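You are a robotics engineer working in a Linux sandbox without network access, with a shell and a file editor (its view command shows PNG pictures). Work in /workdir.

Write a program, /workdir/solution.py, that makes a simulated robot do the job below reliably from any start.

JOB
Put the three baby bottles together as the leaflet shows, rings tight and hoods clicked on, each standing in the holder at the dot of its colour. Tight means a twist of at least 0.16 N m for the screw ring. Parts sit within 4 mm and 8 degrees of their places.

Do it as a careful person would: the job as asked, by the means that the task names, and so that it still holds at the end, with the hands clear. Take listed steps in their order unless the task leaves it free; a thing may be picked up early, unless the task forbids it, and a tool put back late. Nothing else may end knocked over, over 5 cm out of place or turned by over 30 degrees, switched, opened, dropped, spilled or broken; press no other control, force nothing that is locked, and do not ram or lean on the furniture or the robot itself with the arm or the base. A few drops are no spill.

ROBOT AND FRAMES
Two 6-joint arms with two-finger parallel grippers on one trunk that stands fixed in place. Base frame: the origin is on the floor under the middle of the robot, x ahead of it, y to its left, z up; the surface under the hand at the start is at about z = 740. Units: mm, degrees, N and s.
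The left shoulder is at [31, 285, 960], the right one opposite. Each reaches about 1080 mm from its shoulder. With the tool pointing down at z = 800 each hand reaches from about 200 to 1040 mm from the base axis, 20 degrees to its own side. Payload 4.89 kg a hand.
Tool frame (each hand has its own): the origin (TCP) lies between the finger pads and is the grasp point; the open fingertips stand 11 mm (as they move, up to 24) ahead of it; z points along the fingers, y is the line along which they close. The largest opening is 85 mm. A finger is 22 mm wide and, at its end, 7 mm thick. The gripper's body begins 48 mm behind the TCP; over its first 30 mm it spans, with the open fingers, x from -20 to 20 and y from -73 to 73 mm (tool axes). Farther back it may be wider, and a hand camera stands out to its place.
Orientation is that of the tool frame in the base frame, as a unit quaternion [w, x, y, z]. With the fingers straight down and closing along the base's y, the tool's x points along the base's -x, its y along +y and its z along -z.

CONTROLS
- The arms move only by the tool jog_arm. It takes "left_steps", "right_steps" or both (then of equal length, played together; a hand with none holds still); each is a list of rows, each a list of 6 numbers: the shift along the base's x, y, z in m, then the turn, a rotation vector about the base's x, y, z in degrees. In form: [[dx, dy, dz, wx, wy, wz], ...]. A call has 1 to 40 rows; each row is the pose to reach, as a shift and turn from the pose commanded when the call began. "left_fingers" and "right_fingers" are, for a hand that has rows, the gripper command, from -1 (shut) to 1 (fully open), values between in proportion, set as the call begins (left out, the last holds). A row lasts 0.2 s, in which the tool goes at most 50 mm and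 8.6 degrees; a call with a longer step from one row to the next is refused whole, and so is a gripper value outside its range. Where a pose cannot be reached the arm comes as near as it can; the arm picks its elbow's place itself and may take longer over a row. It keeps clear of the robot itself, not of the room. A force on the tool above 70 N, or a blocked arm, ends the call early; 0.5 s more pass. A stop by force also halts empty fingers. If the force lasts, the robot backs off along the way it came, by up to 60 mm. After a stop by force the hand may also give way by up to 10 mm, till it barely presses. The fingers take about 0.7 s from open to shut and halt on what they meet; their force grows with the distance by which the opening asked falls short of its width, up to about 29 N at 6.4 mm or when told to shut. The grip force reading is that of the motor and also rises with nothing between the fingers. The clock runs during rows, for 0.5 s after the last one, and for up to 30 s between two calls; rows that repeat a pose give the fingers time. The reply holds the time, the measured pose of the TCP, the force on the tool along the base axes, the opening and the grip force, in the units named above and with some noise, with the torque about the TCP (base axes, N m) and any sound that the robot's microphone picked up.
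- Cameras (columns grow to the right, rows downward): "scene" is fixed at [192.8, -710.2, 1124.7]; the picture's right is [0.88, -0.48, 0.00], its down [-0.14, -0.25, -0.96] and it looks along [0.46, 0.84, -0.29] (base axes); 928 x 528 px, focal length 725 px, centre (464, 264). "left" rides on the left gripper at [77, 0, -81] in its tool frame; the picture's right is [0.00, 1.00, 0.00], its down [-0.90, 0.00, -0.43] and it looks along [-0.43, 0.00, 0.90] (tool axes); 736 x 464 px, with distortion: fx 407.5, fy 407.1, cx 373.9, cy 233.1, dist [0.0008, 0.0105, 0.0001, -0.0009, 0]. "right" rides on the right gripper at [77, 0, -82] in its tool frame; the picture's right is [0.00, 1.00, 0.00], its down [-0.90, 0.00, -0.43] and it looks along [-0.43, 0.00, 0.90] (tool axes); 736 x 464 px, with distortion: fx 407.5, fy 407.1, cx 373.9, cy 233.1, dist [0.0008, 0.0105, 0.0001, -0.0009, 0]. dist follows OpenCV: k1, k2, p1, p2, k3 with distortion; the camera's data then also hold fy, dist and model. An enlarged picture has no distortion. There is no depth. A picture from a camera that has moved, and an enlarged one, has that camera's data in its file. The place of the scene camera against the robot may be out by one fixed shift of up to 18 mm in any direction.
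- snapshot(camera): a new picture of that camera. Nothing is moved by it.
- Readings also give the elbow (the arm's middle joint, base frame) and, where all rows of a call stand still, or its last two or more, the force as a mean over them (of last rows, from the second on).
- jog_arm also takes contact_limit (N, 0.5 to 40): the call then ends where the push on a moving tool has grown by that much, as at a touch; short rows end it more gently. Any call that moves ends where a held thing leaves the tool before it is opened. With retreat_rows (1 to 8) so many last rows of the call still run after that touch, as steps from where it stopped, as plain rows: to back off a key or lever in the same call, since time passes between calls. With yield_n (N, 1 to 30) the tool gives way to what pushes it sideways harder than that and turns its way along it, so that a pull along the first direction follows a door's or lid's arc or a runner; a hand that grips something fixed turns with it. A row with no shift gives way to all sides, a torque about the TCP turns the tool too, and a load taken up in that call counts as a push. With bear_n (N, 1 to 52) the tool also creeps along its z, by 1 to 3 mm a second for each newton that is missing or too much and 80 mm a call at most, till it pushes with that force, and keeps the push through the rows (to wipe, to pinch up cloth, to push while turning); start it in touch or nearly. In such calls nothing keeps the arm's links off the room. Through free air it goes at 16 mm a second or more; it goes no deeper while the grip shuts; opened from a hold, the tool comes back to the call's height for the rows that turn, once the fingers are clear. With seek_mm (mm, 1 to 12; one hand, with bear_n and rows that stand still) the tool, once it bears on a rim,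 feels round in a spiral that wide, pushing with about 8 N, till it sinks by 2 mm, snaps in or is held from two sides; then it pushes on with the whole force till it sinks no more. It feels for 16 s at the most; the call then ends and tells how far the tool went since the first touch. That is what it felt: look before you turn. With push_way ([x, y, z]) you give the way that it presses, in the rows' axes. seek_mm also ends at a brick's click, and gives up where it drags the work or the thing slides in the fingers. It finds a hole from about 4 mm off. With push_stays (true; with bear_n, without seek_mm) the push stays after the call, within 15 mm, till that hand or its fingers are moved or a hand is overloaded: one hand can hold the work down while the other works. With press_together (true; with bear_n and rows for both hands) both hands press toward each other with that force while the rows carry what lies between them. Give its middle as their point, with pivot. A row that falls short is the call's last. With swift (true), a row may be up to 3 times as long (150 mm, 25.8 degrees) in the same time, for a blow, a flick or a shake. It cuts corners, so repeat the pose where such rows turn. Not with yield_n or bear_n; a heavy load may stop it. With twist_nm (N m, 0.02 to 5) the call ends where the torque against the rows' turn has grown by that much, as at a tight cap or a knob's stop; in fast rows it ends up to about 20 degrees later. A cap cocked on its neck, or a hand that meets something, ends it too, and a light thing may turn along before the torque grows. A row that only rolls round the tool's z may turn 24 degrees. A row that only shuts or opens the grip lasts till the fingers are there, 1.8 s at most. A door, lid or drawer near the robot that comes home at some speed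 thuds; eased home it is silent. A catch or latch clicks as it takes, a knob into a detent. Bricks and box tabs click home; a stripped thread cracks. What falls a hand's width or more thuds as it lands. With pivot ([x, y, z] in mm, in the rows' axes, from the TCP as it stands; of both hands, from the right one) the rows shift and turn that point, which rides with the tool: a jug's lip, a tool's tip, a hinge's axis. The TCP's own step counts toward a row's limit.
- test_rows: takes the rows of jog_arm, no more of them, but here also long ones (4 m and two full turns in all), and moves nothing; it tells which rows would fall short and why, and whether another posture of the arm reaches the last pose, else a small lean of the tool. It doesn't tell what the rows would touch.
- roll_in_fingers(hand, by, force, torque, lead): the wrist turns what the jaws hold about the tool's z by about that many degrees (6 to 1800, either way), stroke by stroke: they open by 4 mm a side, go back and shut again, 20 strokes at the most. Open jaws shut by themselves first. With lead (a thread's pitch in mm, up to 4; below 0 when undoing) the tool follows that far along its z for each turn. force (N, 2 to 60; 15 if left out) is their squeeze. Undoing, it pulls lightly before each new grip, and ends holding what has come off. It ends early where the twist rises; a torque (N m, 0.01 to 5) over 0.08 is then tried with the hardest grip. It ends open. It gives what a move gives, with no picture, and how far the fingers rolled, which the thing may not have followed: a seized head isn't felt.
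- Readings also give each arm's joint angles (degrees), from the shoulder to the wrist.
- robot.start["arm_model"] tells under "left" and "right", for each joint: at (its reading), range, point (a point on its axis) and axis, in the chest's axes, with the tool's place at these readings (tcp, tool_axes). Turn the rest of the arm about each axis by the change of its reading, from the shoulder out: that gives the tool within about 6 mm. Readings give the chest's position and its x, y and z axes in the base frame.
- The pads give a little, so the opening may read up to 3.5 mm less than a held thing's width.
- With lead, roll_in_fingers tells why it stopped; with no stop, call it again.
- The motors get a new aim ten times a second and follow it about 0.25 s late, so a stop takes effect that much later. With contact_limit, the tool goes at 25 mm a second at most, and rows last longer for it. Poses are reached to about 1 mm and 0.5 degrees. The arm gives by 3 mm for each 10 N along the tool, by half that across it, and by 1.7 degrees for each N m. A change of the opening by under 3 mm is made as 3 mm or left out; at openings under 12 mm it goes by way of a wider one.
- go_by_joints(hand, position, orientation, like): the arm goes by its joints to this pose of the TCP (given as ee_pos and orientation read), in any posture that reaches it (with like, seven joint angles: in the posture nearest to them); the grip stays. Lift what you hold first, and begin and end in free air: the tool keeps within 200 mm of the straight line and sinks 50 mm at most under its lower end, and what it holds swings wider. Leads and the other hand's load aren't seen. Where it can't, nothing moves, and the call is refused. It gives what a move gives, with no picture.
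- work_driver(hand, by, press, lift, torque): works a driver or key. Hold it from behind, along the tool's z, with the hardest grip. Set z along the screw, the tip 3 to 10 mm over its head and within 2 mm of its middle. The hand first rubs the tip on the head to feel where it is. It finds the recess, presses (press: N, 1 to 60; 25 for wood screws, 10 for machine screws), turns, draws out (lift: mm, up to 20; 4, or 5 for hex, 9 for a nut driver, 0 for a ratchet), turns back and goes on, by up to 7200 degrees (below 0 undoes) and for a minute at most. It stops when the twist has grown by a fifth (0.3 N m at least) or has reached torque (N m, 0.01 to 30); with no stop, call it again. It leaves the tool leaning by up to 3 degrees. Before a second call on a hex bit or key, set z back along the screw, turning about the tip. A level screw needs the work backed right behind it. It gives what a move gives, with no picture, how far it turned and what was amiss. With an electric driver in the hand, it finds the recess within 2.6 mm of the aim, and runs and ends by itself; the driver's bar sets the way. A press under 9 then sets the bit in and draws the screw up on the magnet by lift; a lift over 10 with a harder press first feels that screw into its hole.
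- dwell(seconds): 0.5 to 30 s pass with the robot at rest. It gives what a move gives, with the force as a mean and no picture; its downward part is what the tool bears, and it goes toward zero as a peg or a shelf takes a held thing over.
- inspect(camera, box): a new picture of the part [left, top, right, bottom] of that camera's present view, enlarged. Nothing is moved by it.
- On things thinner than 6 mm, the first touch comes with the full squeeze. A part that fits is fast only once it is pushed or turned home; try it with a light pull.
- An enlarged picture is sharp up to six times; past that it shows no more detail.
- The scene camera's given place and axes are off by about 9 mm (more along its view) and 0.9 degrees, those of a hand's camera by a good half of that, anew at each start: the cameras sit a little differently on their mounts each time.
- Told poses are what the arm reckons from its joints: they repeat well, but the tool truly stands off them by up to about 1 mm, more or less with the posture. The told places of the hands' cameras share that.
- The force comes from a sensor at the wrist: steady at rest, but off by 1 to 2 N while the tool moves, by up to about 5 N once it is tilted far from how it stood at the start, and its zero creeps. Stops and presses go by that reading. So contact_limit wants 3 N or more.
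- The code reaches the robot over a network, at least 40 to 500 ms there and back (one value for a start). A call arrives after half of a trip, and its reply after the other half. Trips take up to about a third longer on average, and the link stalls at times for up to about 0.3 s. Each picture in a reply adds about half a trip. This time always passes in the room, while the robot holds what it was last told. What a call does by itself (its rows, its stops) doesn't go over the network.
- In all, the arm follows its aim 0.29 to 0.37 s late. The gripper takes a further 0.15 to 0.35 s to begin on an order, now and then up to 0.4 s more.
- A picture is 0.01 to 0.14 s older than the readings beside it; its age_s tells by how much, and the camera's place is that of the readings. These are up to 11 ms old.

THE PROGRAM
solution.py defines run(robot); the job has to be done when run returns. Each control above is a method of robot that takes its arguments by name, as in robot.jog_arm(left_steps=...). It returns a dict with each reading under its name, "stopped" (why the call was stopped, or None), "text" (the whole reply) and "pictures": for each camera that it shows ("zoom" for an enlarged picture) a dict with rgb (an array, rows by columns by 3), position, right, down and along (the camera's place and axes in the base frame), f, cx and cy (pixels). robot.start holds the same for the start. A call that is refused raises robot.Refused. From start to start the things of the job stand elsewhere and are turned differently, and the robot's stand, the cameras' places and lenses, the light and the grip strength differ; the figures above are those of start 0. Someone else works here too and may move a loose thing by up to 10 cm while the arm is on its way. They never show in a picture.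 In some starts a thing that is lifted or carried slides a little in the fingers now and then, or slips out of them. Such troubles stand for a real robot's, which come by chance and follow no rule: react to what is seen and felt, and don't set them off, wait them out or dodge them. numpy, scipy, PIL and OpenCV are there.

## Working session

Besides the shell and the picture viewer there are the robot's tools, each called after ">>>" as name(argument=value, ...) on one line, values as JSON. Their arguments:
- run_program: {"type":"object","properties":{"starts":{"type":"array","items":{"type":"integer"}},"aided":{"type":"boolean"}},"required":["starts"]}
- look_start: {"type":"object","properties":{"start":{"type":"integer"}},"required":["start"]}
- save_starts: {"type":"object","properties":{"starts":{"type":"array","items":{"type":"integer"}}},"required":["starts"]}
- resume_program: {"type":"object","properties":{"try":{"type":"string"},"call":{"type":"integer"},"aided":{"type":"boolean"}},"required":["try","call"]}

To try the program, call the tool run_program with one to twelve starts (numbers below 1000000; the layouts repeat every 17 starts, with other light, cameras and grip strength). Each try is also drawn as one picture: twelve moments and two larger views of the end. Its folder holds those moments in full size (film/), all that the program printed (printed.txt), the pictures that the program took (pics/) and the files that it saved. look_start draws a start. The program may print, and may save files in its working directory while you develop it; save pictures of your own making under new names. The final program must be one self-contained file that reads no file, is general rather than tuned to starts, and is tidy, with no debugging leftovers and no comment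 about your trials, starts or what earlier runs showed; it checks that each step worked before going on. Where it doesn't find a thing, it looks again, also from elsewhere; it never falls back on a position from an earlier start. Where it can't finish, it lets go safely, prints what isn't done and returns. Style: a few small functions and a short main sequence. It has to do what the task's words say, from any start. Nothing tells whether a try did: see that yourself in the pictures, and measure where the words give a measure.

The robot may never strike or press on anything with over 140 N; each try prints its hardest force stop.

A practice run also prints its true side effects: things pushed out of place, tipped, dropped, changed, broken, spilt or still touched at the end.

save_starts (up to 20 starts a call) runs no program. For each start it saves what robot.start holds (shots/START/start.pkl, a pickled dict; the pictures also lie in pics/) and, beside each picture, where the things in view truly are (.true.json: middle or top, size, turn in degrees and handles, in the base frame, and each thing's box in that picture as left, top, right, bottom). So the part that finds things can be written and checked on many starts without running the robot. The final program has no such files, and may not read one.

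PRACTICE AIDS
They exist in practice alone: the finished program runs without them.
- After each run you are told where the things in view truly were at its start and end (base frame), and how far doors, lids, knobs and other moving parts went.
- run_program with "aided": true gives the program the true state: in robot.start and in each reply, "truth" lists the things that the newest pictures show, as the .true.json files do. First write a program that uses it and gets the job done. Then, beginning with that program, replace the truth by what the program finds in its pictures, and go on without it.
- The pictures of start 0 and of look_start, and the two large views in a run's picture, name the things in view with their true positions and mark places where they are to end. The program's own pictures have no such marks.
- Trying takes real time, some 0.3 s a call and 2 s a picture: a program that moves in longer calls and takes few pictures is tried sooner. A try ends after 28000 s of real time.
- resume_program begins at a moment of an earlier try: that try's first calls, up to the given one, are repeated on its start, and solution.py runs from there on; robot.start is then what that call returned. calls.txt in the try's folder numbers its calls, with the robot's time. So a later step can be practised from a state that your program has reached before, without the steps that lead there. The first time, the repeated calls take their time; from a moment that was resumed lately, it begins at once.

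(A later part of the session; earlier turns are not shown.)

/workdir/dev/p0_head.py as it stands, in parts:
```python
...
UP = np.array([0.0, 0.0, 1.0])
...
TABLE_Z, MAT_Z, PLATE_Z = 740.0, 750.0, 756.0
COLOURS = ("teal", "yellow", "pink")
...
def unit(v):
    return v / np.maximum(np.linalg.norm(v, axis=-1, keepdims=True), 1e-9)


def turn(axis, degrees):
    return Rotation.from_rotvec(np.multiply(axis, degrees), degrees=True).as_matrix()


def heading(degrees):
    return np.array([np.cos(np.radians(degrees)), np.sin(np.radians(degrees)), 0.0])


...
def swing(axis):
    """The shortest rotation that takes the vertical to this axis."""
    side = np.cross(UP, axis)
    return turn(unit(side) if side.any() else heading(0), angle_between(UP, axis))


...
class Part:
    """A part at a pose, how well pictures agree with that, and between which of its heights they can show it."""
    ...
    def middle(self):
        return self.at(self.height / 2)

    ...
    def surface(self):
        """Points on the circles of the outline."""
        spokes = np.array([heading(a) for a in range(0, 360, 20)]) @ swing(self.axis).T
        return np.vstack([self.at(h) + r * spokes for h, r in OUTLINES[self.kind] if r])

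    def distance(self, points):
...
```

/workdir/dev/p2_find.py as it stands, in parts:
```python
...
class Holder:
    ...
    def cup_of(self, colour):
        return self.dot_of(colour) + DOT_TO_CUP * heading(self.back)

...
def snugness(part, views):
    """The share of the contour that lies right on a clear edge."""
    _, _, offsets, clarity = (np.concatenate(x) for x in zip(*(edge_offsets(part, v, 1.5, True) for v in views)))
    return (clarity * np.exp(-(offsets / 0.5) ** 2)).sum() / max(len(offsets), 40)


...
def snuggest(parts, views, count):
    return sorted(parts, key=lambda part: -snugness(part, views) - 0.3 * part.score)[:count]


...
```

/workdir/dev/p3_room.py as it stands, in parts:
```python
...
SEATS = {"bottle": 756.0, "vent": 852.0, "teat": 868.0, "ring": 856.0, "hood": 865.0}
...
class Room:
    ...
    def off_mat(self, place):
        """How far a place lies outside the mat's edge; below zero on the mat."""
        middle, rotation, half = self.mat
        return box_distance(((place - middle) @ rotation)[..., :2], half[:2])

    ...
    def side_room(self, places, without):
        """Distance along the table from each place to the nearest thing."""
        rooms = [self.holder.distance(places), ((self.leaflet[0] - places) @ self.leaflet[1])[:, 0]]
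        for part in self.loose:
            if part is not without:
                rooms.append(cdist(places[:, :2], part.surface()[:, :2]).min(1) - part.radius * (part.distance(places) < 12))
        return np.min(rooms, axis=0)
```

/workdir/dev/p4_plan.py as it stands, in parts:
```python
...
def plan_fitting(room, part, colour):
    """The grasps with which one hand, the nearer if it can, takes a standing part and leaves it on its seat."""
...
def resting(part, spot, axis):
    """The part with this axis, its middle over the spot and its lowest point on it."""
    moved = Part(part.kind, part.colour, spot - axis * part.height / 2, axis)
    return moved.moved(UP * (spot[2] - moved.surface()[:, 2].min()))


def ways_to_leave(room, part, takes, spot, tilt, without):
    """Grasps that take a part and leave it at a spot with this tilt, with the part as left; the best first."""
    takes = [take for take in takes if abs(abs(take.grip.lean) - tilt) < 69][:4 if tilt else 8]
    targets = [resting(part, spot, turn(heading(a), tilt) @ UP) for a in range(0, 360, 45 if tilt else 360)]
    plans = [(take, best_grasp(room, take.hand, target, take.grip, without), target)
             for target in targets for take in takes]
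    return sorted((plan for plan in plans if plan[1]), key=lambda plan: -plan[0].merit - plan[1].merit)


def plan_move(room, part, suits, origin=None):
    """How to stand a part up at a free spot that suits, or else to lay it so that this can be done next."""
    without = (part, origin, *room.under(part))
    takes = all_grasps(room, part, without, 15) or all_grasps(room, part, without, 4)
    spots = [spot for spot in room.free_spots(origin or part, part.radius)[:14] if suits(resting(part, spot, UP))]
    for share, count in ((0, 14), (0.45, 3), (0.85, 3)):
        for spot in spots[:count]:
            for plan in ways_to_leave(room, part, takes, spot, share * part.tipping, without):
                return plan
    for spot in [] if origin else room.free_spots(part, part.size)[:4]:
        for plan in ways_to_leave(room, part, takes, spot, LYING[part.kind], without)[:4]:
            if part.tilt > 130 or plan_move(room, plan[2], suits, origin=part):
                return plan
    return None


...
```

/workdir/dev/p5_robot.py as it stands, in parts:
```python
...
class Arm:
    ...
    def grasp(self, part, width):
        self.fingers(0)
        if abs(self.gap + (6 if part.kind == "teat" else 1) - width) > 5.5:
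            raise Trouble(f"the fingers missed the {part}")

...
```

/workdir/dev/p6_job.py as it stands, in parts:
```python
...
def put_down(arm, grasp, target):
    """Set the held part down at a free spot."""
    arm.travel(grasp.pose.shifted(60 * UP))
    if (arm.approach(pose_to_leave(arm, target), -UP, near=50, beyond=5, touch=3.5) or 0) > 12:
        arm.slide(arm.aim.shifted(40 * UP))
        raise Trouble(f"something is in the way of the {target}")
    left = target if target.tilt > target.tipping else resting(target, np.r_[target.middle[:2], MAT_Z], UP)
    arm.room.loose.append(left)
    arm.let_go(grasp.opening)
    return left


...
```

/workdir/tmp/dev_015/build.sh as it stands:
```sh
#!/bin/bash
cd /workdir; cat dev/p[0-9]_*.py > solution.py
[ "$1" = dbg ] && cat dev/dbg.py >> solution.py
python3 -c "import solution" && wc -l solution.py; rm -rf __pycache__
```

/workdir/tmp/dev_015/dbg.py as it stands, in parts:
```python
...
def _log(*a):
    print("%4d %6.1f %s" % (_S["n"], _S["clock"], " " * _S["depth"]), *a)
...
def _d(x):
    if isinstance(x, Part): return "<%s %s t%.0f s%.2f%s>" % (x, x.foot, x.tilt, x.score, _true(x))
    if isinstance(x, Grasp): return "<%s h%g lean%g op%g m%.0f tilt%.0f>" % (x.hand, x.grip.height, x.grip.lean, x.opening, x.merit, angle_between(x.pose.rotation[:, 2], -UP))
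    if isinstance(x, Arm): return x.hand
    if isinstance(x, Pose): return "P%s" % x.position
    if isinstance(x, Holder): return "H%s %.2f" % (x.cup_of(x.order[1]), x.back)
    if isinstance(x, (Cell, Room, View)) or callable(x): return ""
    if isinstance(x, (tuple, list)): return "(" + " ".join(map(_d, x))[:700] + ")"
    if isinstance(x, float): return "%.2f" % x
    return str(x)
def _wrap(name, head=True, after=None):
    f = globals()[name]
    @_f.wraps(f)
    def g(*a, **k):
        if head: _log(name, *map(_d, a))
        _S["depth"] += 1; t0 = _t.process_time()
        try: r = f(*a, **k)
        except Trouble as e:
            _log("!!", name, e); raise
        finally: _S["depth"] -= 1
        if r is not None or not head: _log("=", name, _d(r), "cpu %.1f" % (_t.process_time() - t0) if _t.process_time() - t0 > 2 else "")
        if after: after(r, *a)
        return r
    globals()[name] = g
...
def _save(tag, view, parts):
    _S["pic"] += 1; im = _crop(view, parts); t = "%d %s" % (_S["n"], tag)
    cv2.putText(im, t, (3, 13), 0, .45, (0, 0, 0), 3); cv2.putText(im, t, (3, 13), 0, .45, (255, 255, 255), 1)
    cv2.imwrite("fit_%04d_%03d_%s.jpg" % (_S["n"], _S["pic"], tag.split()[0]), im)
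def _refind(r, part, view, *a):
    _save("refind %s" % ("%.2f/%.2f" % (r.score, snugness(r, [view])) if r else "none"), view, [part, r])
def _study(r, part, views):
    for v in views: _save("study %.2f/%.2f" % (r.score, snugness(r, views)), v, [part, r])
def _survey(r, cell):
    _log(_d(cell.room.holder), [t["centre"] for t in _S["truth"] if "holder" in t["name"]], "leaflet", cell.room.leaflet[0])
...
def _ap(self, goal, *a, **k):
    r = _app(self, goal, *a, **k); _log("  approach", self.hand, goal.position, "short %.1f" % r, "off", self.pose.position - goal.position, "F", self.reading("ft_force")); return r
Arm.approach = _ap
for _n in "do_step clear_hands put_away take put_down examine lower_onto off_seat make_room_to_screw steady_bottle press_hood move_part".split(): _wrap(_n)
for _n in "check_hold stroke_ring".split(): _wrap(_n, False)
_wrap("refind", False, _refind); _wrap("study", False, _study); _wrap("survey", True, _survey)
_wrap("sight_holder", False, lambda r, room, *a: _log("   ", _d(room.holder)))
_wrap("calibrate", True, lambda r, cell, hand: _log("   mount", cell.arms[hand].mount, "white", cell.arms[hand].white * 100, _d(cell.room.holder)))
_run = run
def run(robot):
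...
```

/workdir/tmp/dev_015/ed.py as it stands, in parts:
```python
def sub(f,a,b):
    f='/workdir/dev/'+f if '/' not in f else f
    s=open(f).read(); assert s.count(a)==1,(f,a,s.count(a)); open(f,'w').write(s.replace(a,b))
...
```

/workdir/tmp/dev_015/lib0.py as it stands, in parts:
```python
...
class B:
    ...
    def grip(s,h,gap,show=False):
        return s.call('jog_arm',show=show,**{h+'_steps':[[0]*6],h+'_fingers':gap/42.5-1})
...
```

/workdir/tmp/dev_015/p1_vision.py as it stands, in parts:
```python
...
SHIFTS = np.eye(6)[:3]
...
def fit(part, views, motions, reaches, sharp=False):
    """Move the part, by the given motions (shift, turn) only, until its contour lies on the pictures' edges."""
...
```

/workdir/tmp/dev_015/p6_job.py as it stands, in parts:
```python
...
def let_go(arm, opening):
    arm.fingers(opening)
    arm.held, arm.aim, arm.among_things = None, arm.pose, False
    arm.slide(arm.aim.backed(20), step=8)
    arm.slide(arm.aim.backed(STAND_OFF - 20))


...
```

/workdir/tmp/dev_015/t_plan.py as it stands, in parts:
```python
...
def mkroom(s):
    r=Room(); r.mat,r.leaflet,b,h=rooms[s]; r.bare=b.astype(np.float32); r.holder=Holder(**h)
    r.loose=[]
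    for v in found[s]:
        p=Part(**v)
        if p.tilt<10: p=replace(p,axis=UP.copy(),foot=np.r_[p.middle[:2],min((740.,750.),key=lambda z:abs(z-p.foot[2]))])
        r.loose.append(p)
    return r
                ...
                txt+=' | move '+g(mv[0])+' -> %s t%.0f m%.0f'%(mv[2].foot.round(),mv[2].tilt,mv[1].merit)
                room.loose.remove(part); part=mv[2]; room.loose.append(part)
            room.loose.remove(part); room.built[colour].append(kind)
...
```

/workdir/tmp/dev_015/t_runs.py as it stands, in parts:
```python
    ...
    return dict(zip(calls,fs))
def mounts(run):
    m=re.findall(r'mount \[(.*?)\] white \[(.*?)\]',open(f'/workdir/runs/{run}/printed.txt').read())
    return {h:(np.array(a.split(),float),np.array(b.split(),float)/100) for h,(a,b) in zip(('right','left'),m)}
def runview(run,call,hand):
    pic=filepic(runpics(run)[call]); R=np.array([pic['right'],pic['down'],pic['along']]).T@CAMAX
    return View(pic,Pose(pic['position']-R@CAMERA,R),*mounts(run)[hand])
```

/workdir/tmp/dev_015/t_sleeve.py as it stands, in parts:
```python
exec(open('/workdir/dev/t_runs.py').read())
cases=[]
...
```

```bash
cd /workdir; python3 - <<'E'
import sys; sys.path.insert(0,'dev')
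from ed import *
sub('p6_job.py','''    left = target if target.tilt > target.tipping else resting(target, np.r_[target.middle[:2], MAT_Z], UP)
    arm.room.loose.append(left)
    arm.let_go(grasp.opening)
    return left
''','''    arm.room.loose.append(settled(target))
    arm.let_go(grasp.opening)
    return arm.room.loose[-1]
''')
sub('p4_plan.py','''def ways_to_leave(''','''def settled(part):
    """How a part that touches the table comes to rest once it is let go."""
    upright = Part(part.kind, part.colour, np.r_[part.foot[:2], part.surface()[:, 2].min()])
    return upright if part.tilt < part.tipping else part


def ways_to_leave(''')
s=open('dev/dbg.py').read()
a=s.index('def _refind'); b=s.index('def _study')
s=s[:a]+'''def _refind(r, part, view, within, motions=SHIFTS[:2]):
    tries = [part, fit(part, [view], motions, (6, 4))]
    seen = snuggest([fit(start, [view], motions, (2.5, 1.5, 1, 1), sharp=True) for start in tries], [view], 1)[0]
    _log("  seen", _d(seen), "snug %.2f" % snugness(seen, [view]), "shift", seen.foot - part.foot, "REJECT" if r is None else "")
    _save("refind %.2f/%.2f%s" % (seen.score, snugness(seen, [view]), " NO" if r is None else ""), view, [part, seen])
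'''+s[b:]
s=s.replace('''def _study(r, part, views):
''','''def _study(r, part, views):
    _log("  study", _d(r), "snug %.2f" % snugness(r, views))
''')
s=s.replace('''        if r is not None or not head: _log''','''        if head == 0 and after: pass
        elif r is not None or not head: _log''')
s=s.replace('def _wrap(name, head=True, after=None):','def _wrap(name, head=True, after=None):').replace('if after: after(r, *a)','if after: after(r, *a, **k)')
s=s.replace('"short %.1f" % r,','"short", _d(r if r is None else float(r)),')
s=s.replace('examine lower_onto off_seat make_room_to_screw steady_bottle press_hood move_part','examine lower_onto look_at_seat make_room_to_screw steady_bottle press_hood plan_move')
s=s.replace('"check_hold stroke_ring".split()','["stroke_ring"]').replace('_wrap("refind", False','_wrap("shift_of", False')
s=s.replace('lambda r, cell, hand: _log("   mount", ','lambda r, cell, hand, *a, **k: _log("   mount", hand, np.round(cell.arms[hand].mount, 2).tolist(), "white", np.round(cell.arms[hand].white * 100, 2).tolist(), len(cell.arms[hand].sightings), _d(cell.room.holder)) or (')
s=s.replace('''or (cell.arms[hand].mount, "white", cell.arms[hand].white * 100, _d(cell.room.holder)))''',')')
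s=s.replace('    if isinstance(x, (tuple, list)): return','    if isinstance(x, list) and x and isinstance(x[0], tuple) and not hasattr(x[0], "_fields"): return ""\n    if isinstance(x, (tuple, list)): return')
s=s.replace('_run = run','PATIENCE = 3\n_run = run')
open('dev/dbg.py','w').write(s)
s=open('dev/t_runs.py').read()
a=s.index('def mounts'); b=s.index('def runview')
s=s[:a]+'''def mounts(run):
    t=open(f'/workdir/runs/{run}/printed.txt').read()
    m=re.findall(r'mount (\\w+) (\\[.*?\\]) white (\\[.*?\\])',t)
    if m: return {h:(np.array(eval(a)),np.array(eval(b))/100) for h,a,b in m}
    m=re.findall(r'mount \\[(.*?)\\] white \\[(.*?)\\]',t)
    return {h:(np.array(a.split(),float),np.array(b.split(),float)/100) for h,(a,b) in zip(('right','left'),m)}
'''+s[b:]
open('dev/t_runs.py','w').write(s)
sub('t_plan.py','part=mv[2];','part=settled(mv[2]);')
E
tail -22 dev/dbg.py; dev/build.sh dbg
cat > dev/t_drop.py <<'E'
__name__='x'
exec(open('/workdir/dev/t_plan.py').read())
rng=np.random.default_rng(int(sys.argv[1]))
for kind,tilt in [('teat',110),('vent',78),('vent',180),('ring',180),('hood',90),('hood',112),('hood',180),('bottle',90),('bottle',180)]:
    res=[]
    for k in range(int(sys.argv[2])):
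        s=int(rng.choice([0,5,6,13,19,20,24,26,28,29])); room=mkroom(s)
        order=list(SEATS); 
        for kk in order[:order.index(kind)]:
            for c in COLOURS: room.built[c].append(kk)
            room.loose=[p for p in room.loose if p.kind!=kk]
        old=[p for p in room.loose if p.kind==kind][0]; room.loose.remove(old); colour=old.colour if old.colour in COLOURS else 'teal'
        while True:
            spot=room.holder.cup_of(colour)+np.r_[rng.uniform(-190,130),rng.uniform(-300,300),0]; spot[2]=MAT_Z if room.off_mat(spot)<0 else TABLE_Z
            part=resting(old,spot,turn(heading(rng.uniform(0,360)),tilt)@UP); sf=part.surface(); sf=sf+[0,0,1]
            if room.distance(sf).min()>2: break
        near=room.side_room(spot[None],None)[0]-part.size
        room.loose.append(part); t0=time.process_time(); txt=''
        for k in range(4):
            plan=part.tilt==0 and plan_fitting(room,part,colour)
            if plan: break
            mv=plan_move(room,part,lambda p:plan_fitting(room,p,colour))
            if not mv: txt+='NONE(near %.0f)'%near; break
            txt+='L%d>t%.0f '%(mv[0].grip.lean,mv[2].tilt)
            room.loose.remove(part); part=settled(mv[2]); room.loose.append(part)
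        res.append(txt+'%.0fs'%(time.process_time()-t0))
    print(kind,tilt,' | '.join(res),flush=True)
E
(timeout 500 python3 dev/t_drop.py 1 8 > tmp/d1.txt 2>&1 &); timeout 500 python3 dev/t_plan.py 0 5 6 13 20 | grep -E "==|move|NO" | cut -c1-200; sleep 20; cat tmp/d1.txt
```

```text
    for p in cell.room.loose: _log("   ", _d(p))
    _log("built", cell.room.built)
_fing = Arm.fingers
def _fi(self, gap):
    _fing(self, gap)
    if gap < 30: _log("  fingers", self.hand, gap, "->", self.reading("finger_gap"), self.reading("finger_force"), "F", self.reading("ft_force"))
Arm.fingers = _fi
_app = Arm.approach
def _ap(self, goal, *a, **k):
    r = _app(self, goal, *a, **k); _log("  approach", self.hand, goal.position, "short", _d(r if r is None else float(r)), "off", self.pose.position - goal.position, "F", self.reading("ft_force")); return r
Arm.approach = _ap
for _n in "do_step clear_hands put_away take put_down examine lower_onto look_at_seat make_room_to_screw steady_bottle press_hood plan_move".split(): _wrap(_n)
for _n in ["stroke_ring"]: _wrap(_n, False)
_wrap("shift_of", False, _refind); _wrap("study", False, _study); _wrap("survey", True, _survey)
_wrap("sight_holder", False, lambda r, room, *a: _log("   ", _d(room.holder)))
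_wrap("calibrate", True, lambda r, cell, hand, *a, **k: _log("   mount", hand, np.round(cell.arms[hand].mount, 2).tolist(), "white", np.round(cell.arms[hand].white * 100, 2).tolist(), len(cell.arms[hand].sightings), _d(cell.room.holder)) )
PATIENCE = 3
_run = run
def run(robot):
    try: _run(robot)
    except Exception: print(_tb.format_exc())
    _log("END cpu %.0f" % _t.process_time())
1653 solution.py
== start 0 holder [591.35  89.45 756.  ] 0 ('pink', 'yellow', 'teal')
yellow bottle [846. 424. 767.] t90  | move l lean-90 h72 op66 m10 tilt0 -> [532. 303. 759.] t21 m0 | fit l lean0 h74 op66 m12 tilt0 -> m7 0.6s
vent          [473. 365. 744.] t16  | move l lean-20 h15 op52 m10 tilt6 -> [532. 283. 750.] t0 m9 | fit l lean0 h15 op52 m12 tilt0 -> m11 0.6s
vent          [755. 448. 746.] t24  | move l lean0 h15 op52 m5 tilt24 -> [572. 303. 750.] t0 m12 | fit l lean0 h15 op52 m12 tilt0 -> m11 0.5s
teat          [ 711. -266.  747.] t26  | move r lean0 h8 op43 m2 tilt26 -> [752. -37. 750.] t0 m8 | fit r lean0 h8 op43 m8 tilt0 -> m11 1.3s
== start 5 holder [641.42 138.82 756.  ] 0 ('pink', 'yellow', 'teal')
yellow bottle [891. 375. 767.] t91  | move l lean-100 h108 op41 m-15 tilt46 -> [727. 554. 766.] t90 m10 | move l lean-65 h108 op50 m6 tilt29 -> [805. 113. 750.] t0 m1 | fit l lean0 h74 op66 m12 tilt0 
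vent          [562. 240. 752.] t15  | move l lean0 h15 op52 m7 tilt15 -> [805. 133. 750.] t0 m11 | fit l lean0 h15 op52 m11 tilt0 -> m12 0.7s
vent          [565. 329. 750.] t20  | move l lean20 h15 op52 m10 tilt0 -> [805. 133. 750.] t0 m7 | fit l lean0 h15 op52 m11 tilt0 -> m11 0.7s
vent          [527. 458. 742.] t14  | move l lean0 h15 op52 m2 tilt14 -> [565. 313. 750.] t0 m12 | fit l lean0 h15 op52 m12 tilt0 -> m11 0.6s
teat          [ 567. -211.  750.] t32  | move l lean-20 h9.5 op43 m6 tilt18 -> [564. -27. 750.] t0 m4 | fit r lean0 h8 op43 m8 tilt0 -> m11 1.6s
yellow ring   [ 659. -214.  750.] t25  | move r lean-20 h9 op68 m8 tilt7 -> [804.  13. 750.] t0 m5 | fit l lean0 h6 op68 m8 tilt0 -> m11 | screw 6/6 best r m-4 1.1s
== start 6 holder [590.16  90.21 756.  ] -0 ('pink', 'yellow', 'teal')
vent          [713. 387. 753.] t11  | move l lean0 h15 op52 m9 tilt11 -> [531. 303. 750.] t0 m12 | fit l lean0 h15 op52 m12 tilt0 -> m12 0.6s
vent          [542. 114. 750.] t24  | move l lean20 h15 op52 m9 tilt7 -> [752.  24. 750.] t0 m7 | fit l lean0 h15 op52 m12 tilt0 -> m11 0.7s
vent          [618. 450. 753.] t78  | move l lean-20 h15 op52 m-2 tilt58 -> [531. 303. 750.] t0 m9 | fit l lean0 h15 op52 m12 tilt0 -> m11 0.5s
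teat          [488. -81. 750.] t32  | move l lean0 h8 op43 m5 tilt32 -> [752.  24. 750.] t0 m8 | fit l lean0 h8 op43 m8 tilt0 -> m11 1.4s
teat          [ 812. -217.  746.] t21  | move r lean-20 h9.5 op43 m11 tilt1 -> [752. -16. 750.] t0 m4 | fit r lean0 h8 op43 m8 tilt0 -> m11 1.1s
== start 13 holder [691.85 131.88 756.  ] -0 ('pink', 'yellow', 'teal')
yellow bottle [911. 518. 761.] t87  | move l lean-65 h108 op50 m-0 tilt36 -> [854. 145. 750.] t0 m1 | fit l lean0 h74 op66 m12 tilt0 -> m7 0.7s
teat          [ 594. -131.  750.] t19  | move l lean0 h8 op43 m6 tilt19 -> [613. -34. 750.] t0 m8 | fit r lean0 h8 op43 m8 tilt0 -> m11 1.6s
== start 20 holder [736.66  74.94 756.  ] -257 ('pink', 'yellow', 'teal')
yellow bottle [899. 461. 767.] t91  | move l lean-115 h108 op50 m6 tilt28 -> [720. 537. 766.] t90 m7 | move l lean-65 h72 op66 m7 tilt25 -> [624. 215. 750.] t0 m1 | fit l lean0 h74 op66 m12 tilt0 -> m
pink bottle   [ 835. -172.  750.] t 0  | move r lean0 h74 op66 m12 tilt0 -> [806.  -3. 750.] t0 m10 | fit l lean0 h74 op66 m10 tilt0 -> m3 1.2s
vent          [781. 440. 751.] t18  | move l lean20 h15 op52 m11 tilt2 -> [624. 215. 750.] t0 m8 | fit l lean0 h15 op52 m12 tilt0 -> m7 0.6s
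teat 110 L90>t37 1s | L65>t20 2s | L-90>t37 1s | L100>t37 1s | L65>t20 2s | L-65>t20 2s | L-65>t20 1s | L-50>t20 2s
vent 78 NONE(near -1)1s | L50>t0 1s | L35>t0 1s | L-35>t0 0s | L65>t0 1s | L35>t0 1s | L50>t0 1s | L-35>t0 1s
vent 180 NONE(near 44)2s | NONE(near 17)2s | NONE(near -3)2s | NONE(near 34)1s | NONE(near 2)2s | NONE(near 21)2s | NONE(near 1)1s | NONE(near 5)2s
ring 180 L0>t0 1s | L0>t0 1s | L0>t0 1s | L0>t0 1s | L0>t0 1s | L0>t0 1s | L0>t0 1s | L0>t0 1s
```

```bash
cd /workdir; cat tmp/d1.txt | tail -5; python3 - <<'E'
import sys; sys.path.insert(0,'dev')
from ed import *
sub('p0_head.py','unit(side) if side.any() else heading(0)','unit(side) if np.linalg.norm(side) > 1e-6 else heading(0)')
sub('p4_plan.py','for share, count in ((0, 14), (0.45, 3), (0.85, 3)):','for share, count in ((0, 14), (0.45, 3), (0.85, 0 if part.kind == "bottle" else 3)):')
E
dev/build.sh dbg; (timeout 500 python3 dev/t_plan.py 0 5 13 20 24 29 | grep -E "==|bottle.*move|NO" | cut -c1-250 > tmp/d2.txt &) ;  timeout 500 python3 dev/t_drop.py 1 8; cat tmp/d2.txt
```

```text
vent 180 NONE(near 44)2s | NONE(near 17)2s | NONE(near -3)2s | NONE(near 34)1s | NONE(near 2)2s | NONE(near 21)2s | NONE(near 1)1s | NONE(near 5)2s
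ring 180 L0>t0 1s | L0>t0 1s | L0>t0 1s | L0>t0 1s | L0>t0 1s | L0>t0 1s | L0>t0 1s | L0>t0 1s
hood 90 L-50>t0 1s | L-35>t0 0s | L50>t0 1s | L-50>t0 1s | L100>t41 1s | L-50>t0 0s | L-35>t0 1s | L-35>t0 1s
hood 112 L65>t0 0s | L65>t0 1s | L65>t0 0s | L90>t22 0s | L-65>t22 1s | L-50>t0 0s | NONE(near -4)1s | L100>t41 0s
hood 180 L0>t0 1s | L0>t0 0s | L0>t0 1s | L0>t0 1s | L0>t0 1s | L0>t0 1s | L0>t0 0s | L0>t0 1s
1653 solution.py
teat 110 L90>t37 1s | L65>t20 2s | L-90>t37 1s | L100>t37 1s | L65>t20 2s | L-65>t20 2s | L-65>t20 2s | L-50>t20 2s
vent 78 NONE(near -1)1s | L50>t0 1s | L35>t0 1s | L-35>t0 0s | L65>t0 1s | L35>t0 1s | L50>t0 1s | L-35>t0 1s
vent 180 NONE(near 44)1s | NONE(near 17)1s | NONE(near -3)1s | NONE(near 34)1s | NONE(near 2)1s | NONE(near 21)1s | NONE(near 1)1s | NONE(near 5)1s
ring 180 NONE(near 5)1s | NONE(near 10)2s | NONE(near 24)1s | NONE(near 44)1s | NONE(near 11)1s | NONE(near 73)2s | NONE(near 8)1s | NONE(near 48)1s
hood 90 L-50>t0 1s | L-35>t0 1s | L50>t0 1s | L-50>t0 1s | L100>t41 1s | L-50>t0 1s | L-35>t0 1s | L-35>t0 1s
hood 112 L65>t0 0s | L65>t0 1s | L65>t0 1s | L90>t22 1s | L-65>t22 1s | L-50>t0 0s | NONE(near -4)1s | L100>t41 0s
hood 180 L-115>t90 L50>t0 1s | L-135>t90 L65>t0 1s | L-135>t90 L50>t0 1s | L-135>t90 L65>t0 1s | L135>t90 L50>t0 1s | L135>t90 L50>t0 1s | L-135>t90 L65>t0 1s | L-135>t90 L90>t22 1s
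bottle 90 L-35>t0 1s | L-35>t0 1s | L-50>t0 1s | L-50>t0 1s | L-50>t0 1s | L50>t0 1s | L-65>t0 1s | L-50>t0 1s
bottle 180 L-135>t90 L-35>t0 1s | L135>t90 L50>t0 2s | L135>t90 L50>t0 1s | L-135>t90 L-65>t0 1s | L135>t90 L50>t0 1s | L-135>t90 L-65>t0 2s | L-135>t90 L-35>t0 2s | L115>t90 L50>t0 1s
== start 0 holder [591.35  89.45 756.  ] 0 ('pink', 'yellow', 'teal')
yellow bottle [846. 424. 767.] t90  | move l lean-90 h38 op70 m12 tilt0 -> [613. 504. 766.] t90 m11 | move l lean-50 h108 op50 m5 tilt40 -> [552. 303. 750.] t0 m3 | fit l lean0 h74 op66 m12 tilt0 -> m7 1.8s
== start 5 holder [641.42 138.82 756.  ] 0 ('pink', 'yellow', 'teal')
yellow bottle [891. 375. 767.] t91  | move l lean-100 h108 op41 m-15 tilt46 -> [727. 554. 766.] t90 m10 | move l lean-65 h108 op50 m6 tilt29 -> [805. 113. 750.] t0 m1 | fit l lean0 h74 op66 m12 tilt0 -> m7 1.6s
== start 13 holder [691.85 131.88 756.  ] -0 ('pink', 'yellow', 'teal')
yellow bottle [911. 518. 761.] t87  | move l lean-65 h108 op50 m-0 tilt36 -> [854. 145. 750.] t0 m1 | fit l lean0 h74 op66 m12 tilt0 -> m7 0.7s
== start 20 holder [736.66  74.94 756.  ] -257 ('pink', 'yellow', 'teal')
yellow bottle [899. 461. 767.] t91  | move l lean-115 h108 op50 m6 tilt28 -> [720. 537. 766.] t90 m7 | move l lean-65 h72 op66 m7 tilt25 -> [624. 215. 750.] t0 m1 | fit l lean0 h74 op66 m12 tilt0 -> m3 1.8s
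pink bottle   [ 835. -172.  750.] t 0  | move r lean0 h74 op66 m12 tilt0 -> [806.  -3. 750.] t0 m10 | fit l lean0 h74 op66 m10 tilt0 -> m3 1.3s
== start 24 holder [639.54 140.62 756.  ] -1 ('pink', 'yellow', 'teal')
pink bottle   [ 901. -135.  767.] t91  | move r lean-100 h38 op70 m4 tilt17 -> [ 696. -329.  766.] t90 m10 | move r lean-65 h72 op66 m8 tilt25 -> [799. -10. 750.] t0 m-0 | fit r lean0 h74 op66 m11 tilt0 -> m7 1.9s
== start 29 holder [639.28 136.66 756.  ] 1 ('pink', 'yellow', 'teal')
teal bottle   [828. -30. 750.] t 0  | move l lean-20 h72 op66 m8 tilt20 -> [801.  75. 750.] t0 m9 | fit l lean0 h74 op66 m12 tilt0 -> m12 1.5s
pink bottle   [ 832. -238.  769.] t91  | move r lean-50 h108 op50 m3 tilt41 -> [803.  -5. 750.] t0 m3 | fit r lean0 h74 op66 m11 tilt0 -> m7 0.6s
```

>>> run_program(starts=[8], aided=true)

```text
start 8: the program ran to its end; ended at 1324 s after 745 calls; force stops 0; side effects: none; picture: runs/016_start8/film.png
truly, at the start (base frame, mm): bottle holder middle [677.0, 151.0, 767.0], turned -92.0 degrees; baby bottle middle [767.0, -32.0, 805.0], turned -98.0 degrees; vent insert middle [633.0, 441.0, 760.0], turned -130.0 degrees; bottle teat middle [609.0, -87.0, 768.0], turned -146.0 degrees; baby bottle middle [825.0, 473.0, 805.0], turned 52.0 degrees; vent insert middle [562.0, 99.0, 760.0], turned -99.0 degrees; bottle teat middle [550.0, -212.0, 763.0], turned 133.0 degrees; baby bottle middle [801.0, -129.0, 805.0], turned -43.0 degrees; vent insert middle [596.0, 383.0, 760.0], turned 132.0 degrees; bottle teat middle [538.0, -97.0, 768.0], turned -158.0 degrees; screw ring middle [722.0, 333.0, 759.0], turned -115.0 degrees; bottle hood middle [688.0, -49.0, 772.0], turned -92.0 degrees; screw ring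 middle [614.0, -167.0, 759.0], turned 178.0 degrees; bottle hood middle [804.0, 346.0, 772.0], turned -92.0 degrees; screw ring middle [741.0, 462.0, 759.0], turned -123.0 degrees; bottle hood middle [789.0, 185.0, 772.0], turned 83.0 degrees
truly, at the end (base frame, mm): bottle holder middle [678.0, 152.0, 767.0], turned -92.0 degrees; baby bottle middle [691.0, 238.0, 811.0], turned -71.0 degrees; baby bottle middle [688.0, 151.0, 811.0], turned 34.0 degrees; bottle teat middle [685.0, 65.0, 886.0], turned 133.0 degrees; baby bottle middle [684.0, 64.0, 811.0], turned -60.0 degrees; screw ring middle [691.0, 238.0, 865.0], turned 53.0 degrees; bottle hood middle [691.0, 238.0, 888.0], turned -64.0 degrees; screw ring middle [688.0, 151.0, 865.0], turned -11.0 degrees; bottle hood middle [688.0, 151.0, 888.0], turned -96.0 degrees; screw ring middle [684.0, 64.0, 865.0], turned 46.0 degrees; bottle hood middle [684.0, 64.0, 888.0], turned 21.0 degrees; enamel tray middle [565.0, -655.0, 754.0], turned -90.0 degrees
-0.1  0.2  0. ] true tilt 0]> snug 0.51 shift [-1.  -0.6  0. ] 
 698 1243.4   press_hood  yellow
 699 1245.3      fingers left 0 -> 0.0 21.5 F [ 1.  -0.1 -1.1]
 703 1251.0      * stopped in row 7 (left hand): the force on the tool changed by as much as was asked; the commanded pose now li [] [688.8 152.1 935.6] F [0.  0.7 0.8]
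 703 1251.0      approach left [688.  151.8 936. ] short -0.44 off [ 0.8  0.3 -0.4] F [0.  0.7 0.8]
 704 1253.3      *  ['heard: snap'] [689.  151.8 933.6] F [-1.   0.7 29.9]
 707 1257.5  do_step  hood pink
 707 1257.5   examine  <pink hood [791.  183.9 749.8] t0 s1.00 [err [ 2.  -1.   0.3] true tilt 0]>
 715 1273.2      study <pink hood [789.  185.3 750.5] t0 s1.00 [err [-0.   0.2  1. ] true tilt 0]> snug 0.89
 715 1273.2   = examine <pink hood [789.  185.2 750. ] t0 s1.00 [err [-0.   0.2  0.5] true tilt 0]> 
 715 1273.2   take  <pink hood [789.  185.2 750. ] t0 s1.00 [err [-0.   0.2  0.5] true tilt 0]> <left h11 lean0 op68 m9 tilt0>
 718 1277.0      seen <pink hood [789.3 185.5 750. ] t0 s1.00 [err [0.3 0.5 0.5] true tilt 0]> snug 0.92 shift [0.3 0.2 0. ] 
 721 1284.3      approach left [789.3 185.5 776.1] short None off [0.1 0.  0.1] F [ 0.9  0.6 -0.1]
 722 1286.3      fingers left 0 -> 46.1 25.9 F [ 0.8  0.8 -0.1]
 724 1289.2   = take left 
 728 1294.2       H[688.1 151.6 756. ] -2.07
 728 1294.2     seen <pink ring [683.7  64.4 856. ] t0 s0.91 [err [-0.3  0.4  0. ] true tilt 0]> snug 0.21 shift [-1.3 -1.2  0. ] REJECT
 728 1294.2   lower_onto left <pink hood [685.   65.6 866.5] t0 s0.00 [err [ -2.  -85.4   1. ] true tilt 0]>
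 730 1300.4      * stopped in row 17 (left hand): the force on the tool changed by as much as was asked; the commanded pose now l [] [685.   65.1 892.3] F [0.7 0.5 0.3]
 730 1300.4      approach left [685.1  65.7 893. ] short -0.70 off [-0.1 -0.6 -0.7] F [0.7 0.5 0.3]
 734 1304.6     seen <pink hood [684.1  65.3 866.5] t0 s0.89 [err [0.1 0.3 0. ] true tilt 0]> snug 0.67 shift [-0.9 -0.3  0. ] 
 734 1304.6   press_hood  pink
 735 1306.8      fingers left 0 -> 0.0 21.5 F [ 0.6  0.6 -1.8]
 739 1312.4      * stopped in row 7 (left hand): the force on the tool changed by as much as was asked; the commanded pose now li [] [685.3  64.9 935.7] F [0.2 0.2 0.9]
 739 1312.4      approach left [685.   65.6 936. ] short -0.34 off [ 0.3 -0.7 -0.3] F [0.2 0.2 0.9]
 740 1314.8      *  ['heard: snap'] [686.1  64.9 933.5] F [-1.7  0.2 27.5]
 743 1319.0  clear_hands 
All three bottles are put together.
 745 1323.5  END cpu 41
```

View /workdir/runs/016_start8/film.png

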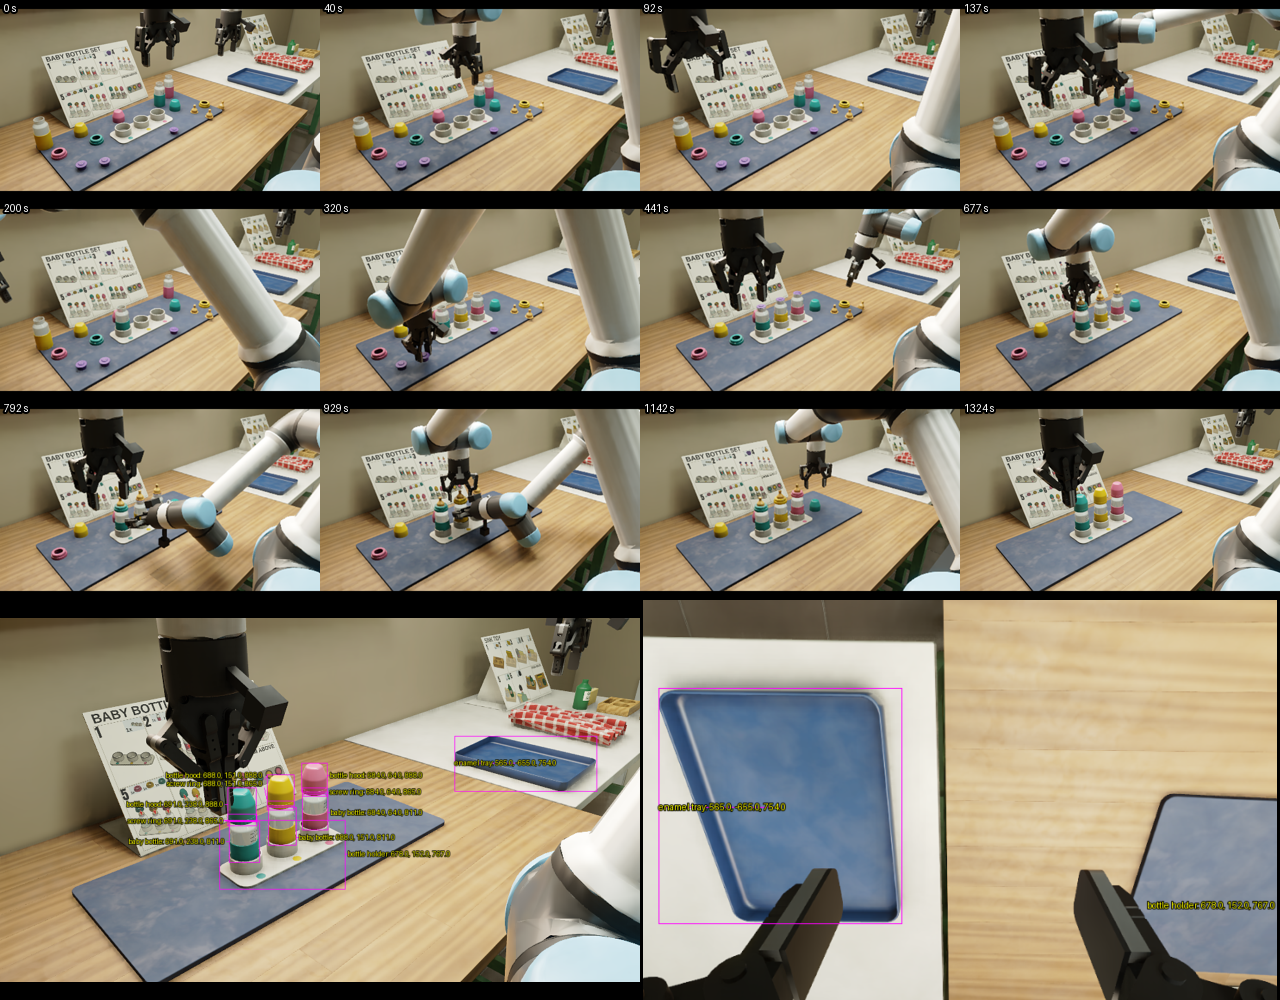

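```bash
cd /workdir; cat > dev/t_sum.py <<'E'
import sys,re
for r in sys.argv[1:]:
    L=open(f'runs/{r}/printed.txt').read().splitlines(); print('==',r)
    step=''; out=[]; ctx=''
    for l in L:
        b=re.sub(r'^ *\d+ +[\d.]+ +','',l); n=l.split()[0] if l.split() else ''
        if b.startswith('mount'): print('  ',b[:110])
        if b.startswith('do_step'): out.append('\n%4s %-13s'%(n,b[9:]))
        if b.startswith('plan_move'): out.append('MOVE')
        m=re.search(r'^study .* t(\d+) s([\d.]+) (?:\[err \[(.*?)\] true tilt (\d+)\])?.*snug ([\d.]+)',b)
        if m: out.append('S(t%s/%s %s/%s)'%(m[1],m[4],m[2][-3:] if m[2][0]=='0' else 1,m[5][1:]))
        m=re.search(r'^seen <\w*? ?(\w+) \[.* s([\d.]+)(?: \[err \[(.*?)\])?.*snug ([\d.]+) shift \[(.*?)\] ?(\w*)',b)
        if m:
            e=m[3].split()[:2] if m[3] else []; sh=m[5].split()
            out.append('%s%s(%s/%s e%s d%.1f)'%(m[6][:3],m[1][0],m[2][-3:] if m[2][0]=='0' else 1,m[4][1:],','.join(e),sum(float(x)**2 for x in sh)**.5))
        m=re.search(r'^approach .*short (\S+)',b)
        if m and m[1]!='None': out.append('T%.1f'%float(m[1]))
        m=re.search(r'^fingers \w+ 0 -> ([\d.]+)',b)
        if m and (not out or 'ring' not in ''.join(out).rsplit('\n',1)[-1][:12] or sum(o.startswith('g') for o in out[-14:])<2) and not out[-1][0] in 'r': out.append('g'+m[1])
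        m=re.search(r'= stroke_ring \((\S+) (\S+)\)',b)
        if m and (m[2]!='0' or float(m[1])<85): out.append('r%.0f/%s'%(float(m[1]),m[2]))
        elif m: out.append('r')
        if 'heard' in b: out.append(re.search(r'heard: ?([^\']*)',b)[1].upper())
        if 'looking again' in l or 'Trouble:' in l or 'Not done' in l or 'All three' in l or 'Error' in l or 'END' in l: out.append('\n   ## '+l[:150])
    print(' '.join(out))
E
python3 dev/t_sum.py 016_start8; ls -la --time-style=full-iso runs/016_start8 | head -5; ls -la --time-style=full-iso solution.py
```

```text
== 016_start8
   mount right [6.72, 2.79, -7.95, 0.2, -0.09, -0.39] white [1.59, -5.17] 18 H[689.2 149.9 756. ] -2.32
   mount left [-1.18, -1.7, 9.71, 0.44, -0.35, -0.41] white [-0.22, -3.94] 18 H[687.7 151.2 756. ] -2.19
   mount left [-1.47, -1.89, 9.56, 0.41, -0.29, -0.43] white [-0.38, -4.6] 28 H[687.7 151.3 756. ] -2.18
   mount right [6.0, 2.21, -8.52, 0.12, 0.04, -0.43] white [1.96, -7.11] 28 H[689.1 150.  756. ] -2.30

 104 bottle teal   S(t0/0 .90/.56) b(.82/.54 e0.6,-0.1 d1.6) g48.4 T-0.1 b(.90/.70 e0.3,0. d0.7) 
 132 bottle yellow S(t1/0 .92/.53) b(.94/.55 e1.,-0. d0.6) g48.8 T-0.2 b(.88/.67 e-0.3,0.2 d0.7) 
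 158 bottle pink   S(t0/0 .97/.57) b(.87/.51 e2.1,-0.7 d0.4) g48.8 T0.3 b(.90/.51 e1.1,-1.3 d1.7) 
 185 vent teal     S(t3/0 1/.60) v(1/.83 e-0.2,0.2 d0.2) g33.7 b(.85/.46 e0.4,0.6 d0.7) T5.8 v(1/.90 e-0.,0.3 d0.6) 
 213 vent yellow   S(t3/0 1/.62) v(1/.82 e0.4,0.2 d0.2) g33.7 b(.82/.46 e-0.6,0.4 d1.2) T5.7 v(1/.91 e0.3,0.2 d0.9) 
 241 vent pink     S(t2/0 1/.61) v(1/.81 e0.3,0.8 d0.2) g33.1 REJb(.88/.16 e-0.5,-0. d1.6) T6.3 v(1/.90 e0.2,0.2 d1.3) 
 267 teat teal     S(t0/0 .90/.69) t(.81/.68 e0.,0.2 d1.3) g18.0 v(1/.26 e-0.1,0.1 d0.3) T4.1 t(.78/.62 e0.1,0.6 d0.5) 
 298 teat yellow   S(t0/0 .83/.64) t(.76/.72 e1.8,-0.8 d0.5) g18.7 REJv(1/.20 e1.7,-1. d0.4) T4.2 t(.76/.57 e2.,-0.3 d0.4) 
 325 teat pink     S(t20/20 .86/.62) MOVE t(.99/.69 e-0.4,0.5 d1.1) g17.6 T0.7 S(t0/0 .85/.68) t(.78/.70 e1.4,-0.5 d0.1) g18.0 REJv(1/.18 e1.7,-0.9 d1.4) T4.3 t(.77/.65 e1.7,-0.3 d0.2) 
 380 ring teal     S(t0/0 .97/.69) r(.97/.70 e0.3,0.2 d0.4) t(.83/.36 e-0.2,0.3 d0.1) T-0.2 r(.98/.60 e0.5,0.9 d1.6) b(.98/.72 e0.9,-0.6 d0.6) g51.1 r(.99/.56 e0.4,0.2 d2.0) r r r r r r82/0.27 r3/0.28 
 460 ring yellow   S(t0/0 .99/.71) r(.89/.79 e1.2,-1. d0.4) t(.83/.31 e1.7,-0.6 d0.7) T-0.7 r(.74/.56 e2.2,-1.2 d0.7) b(.99/.77 e2.,-1.3 d1.6) g51.7 r(.99/.49 e0.5,0.1 d1.5) r r r r r r82/0.26 r2/0.29 
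 539 ring pink     S(t0/0 .93/.66) r(.94/.66 e0.8,0.9 d0.9) t(.82/.36 e0.3,0.3 d0.6) T-0.6 r(.99/.58 e0.4,0.2 d0.9) b(1/.79 e1.3,-1.3 d2.3) g52.0 r(.99/.57 e-0.4,0.3 d1.0) r r r r r r83/0.27 r2/0.29 
 620 hood teal     S(t0/0 1/.87) h(1/.96 e0.7,-0.1 d1.3) g46.4 REJr(.93/.21 e0.,0.7 d1.4) T-0.8 h(.91/.65 e-0.1,0.4 d0.5) g0.0 T-0.5 SNAP 
 660 hood yellow   S(t1/0 .91/.72) h(.96/.69 e0.4,-0. d0.4) g46.4 REJr(.76/.21 e0.7,-0.1 d1.0) T5.7 T7.5 T6.8 T7.8 T-0.5 h(.89/.51 e-0.1,0.2 d1.2) g0.0 T-0.4 SNAP 
 707 hood pink     S(t0/0 1/.89) h(1/.92 e0.3,0.5 d0.4) g46.1 REJr(.91/.21 e-0.3,0.4 d1.8) T-0.7 h(.89/.67 e0.1,0.3 d0.9) g0.0 T-0.3 SNAP 
   ## All three bottles are put together. 
   ##  745 1323.5  END cpu 41
total 3928
drwxr-xr-x  4 agent agent    4096 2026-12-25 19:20:18.892818199 +0000 .
drwxr-xr-x 28 agent agent    4096 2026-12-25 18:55:54.576883960 +0000 ..
-rw-r--r--  1 agent agent   14937 1970-01-01 00:00:00.000000000 +0000 calls.txt
drwxr-xr-x  2 agent agent    4096 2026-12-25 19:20:18.820818202 +0000 film
-rw-r--r-- 1 agent agent 79931 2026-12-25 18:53:42.865039609 +0000 solution.py
```

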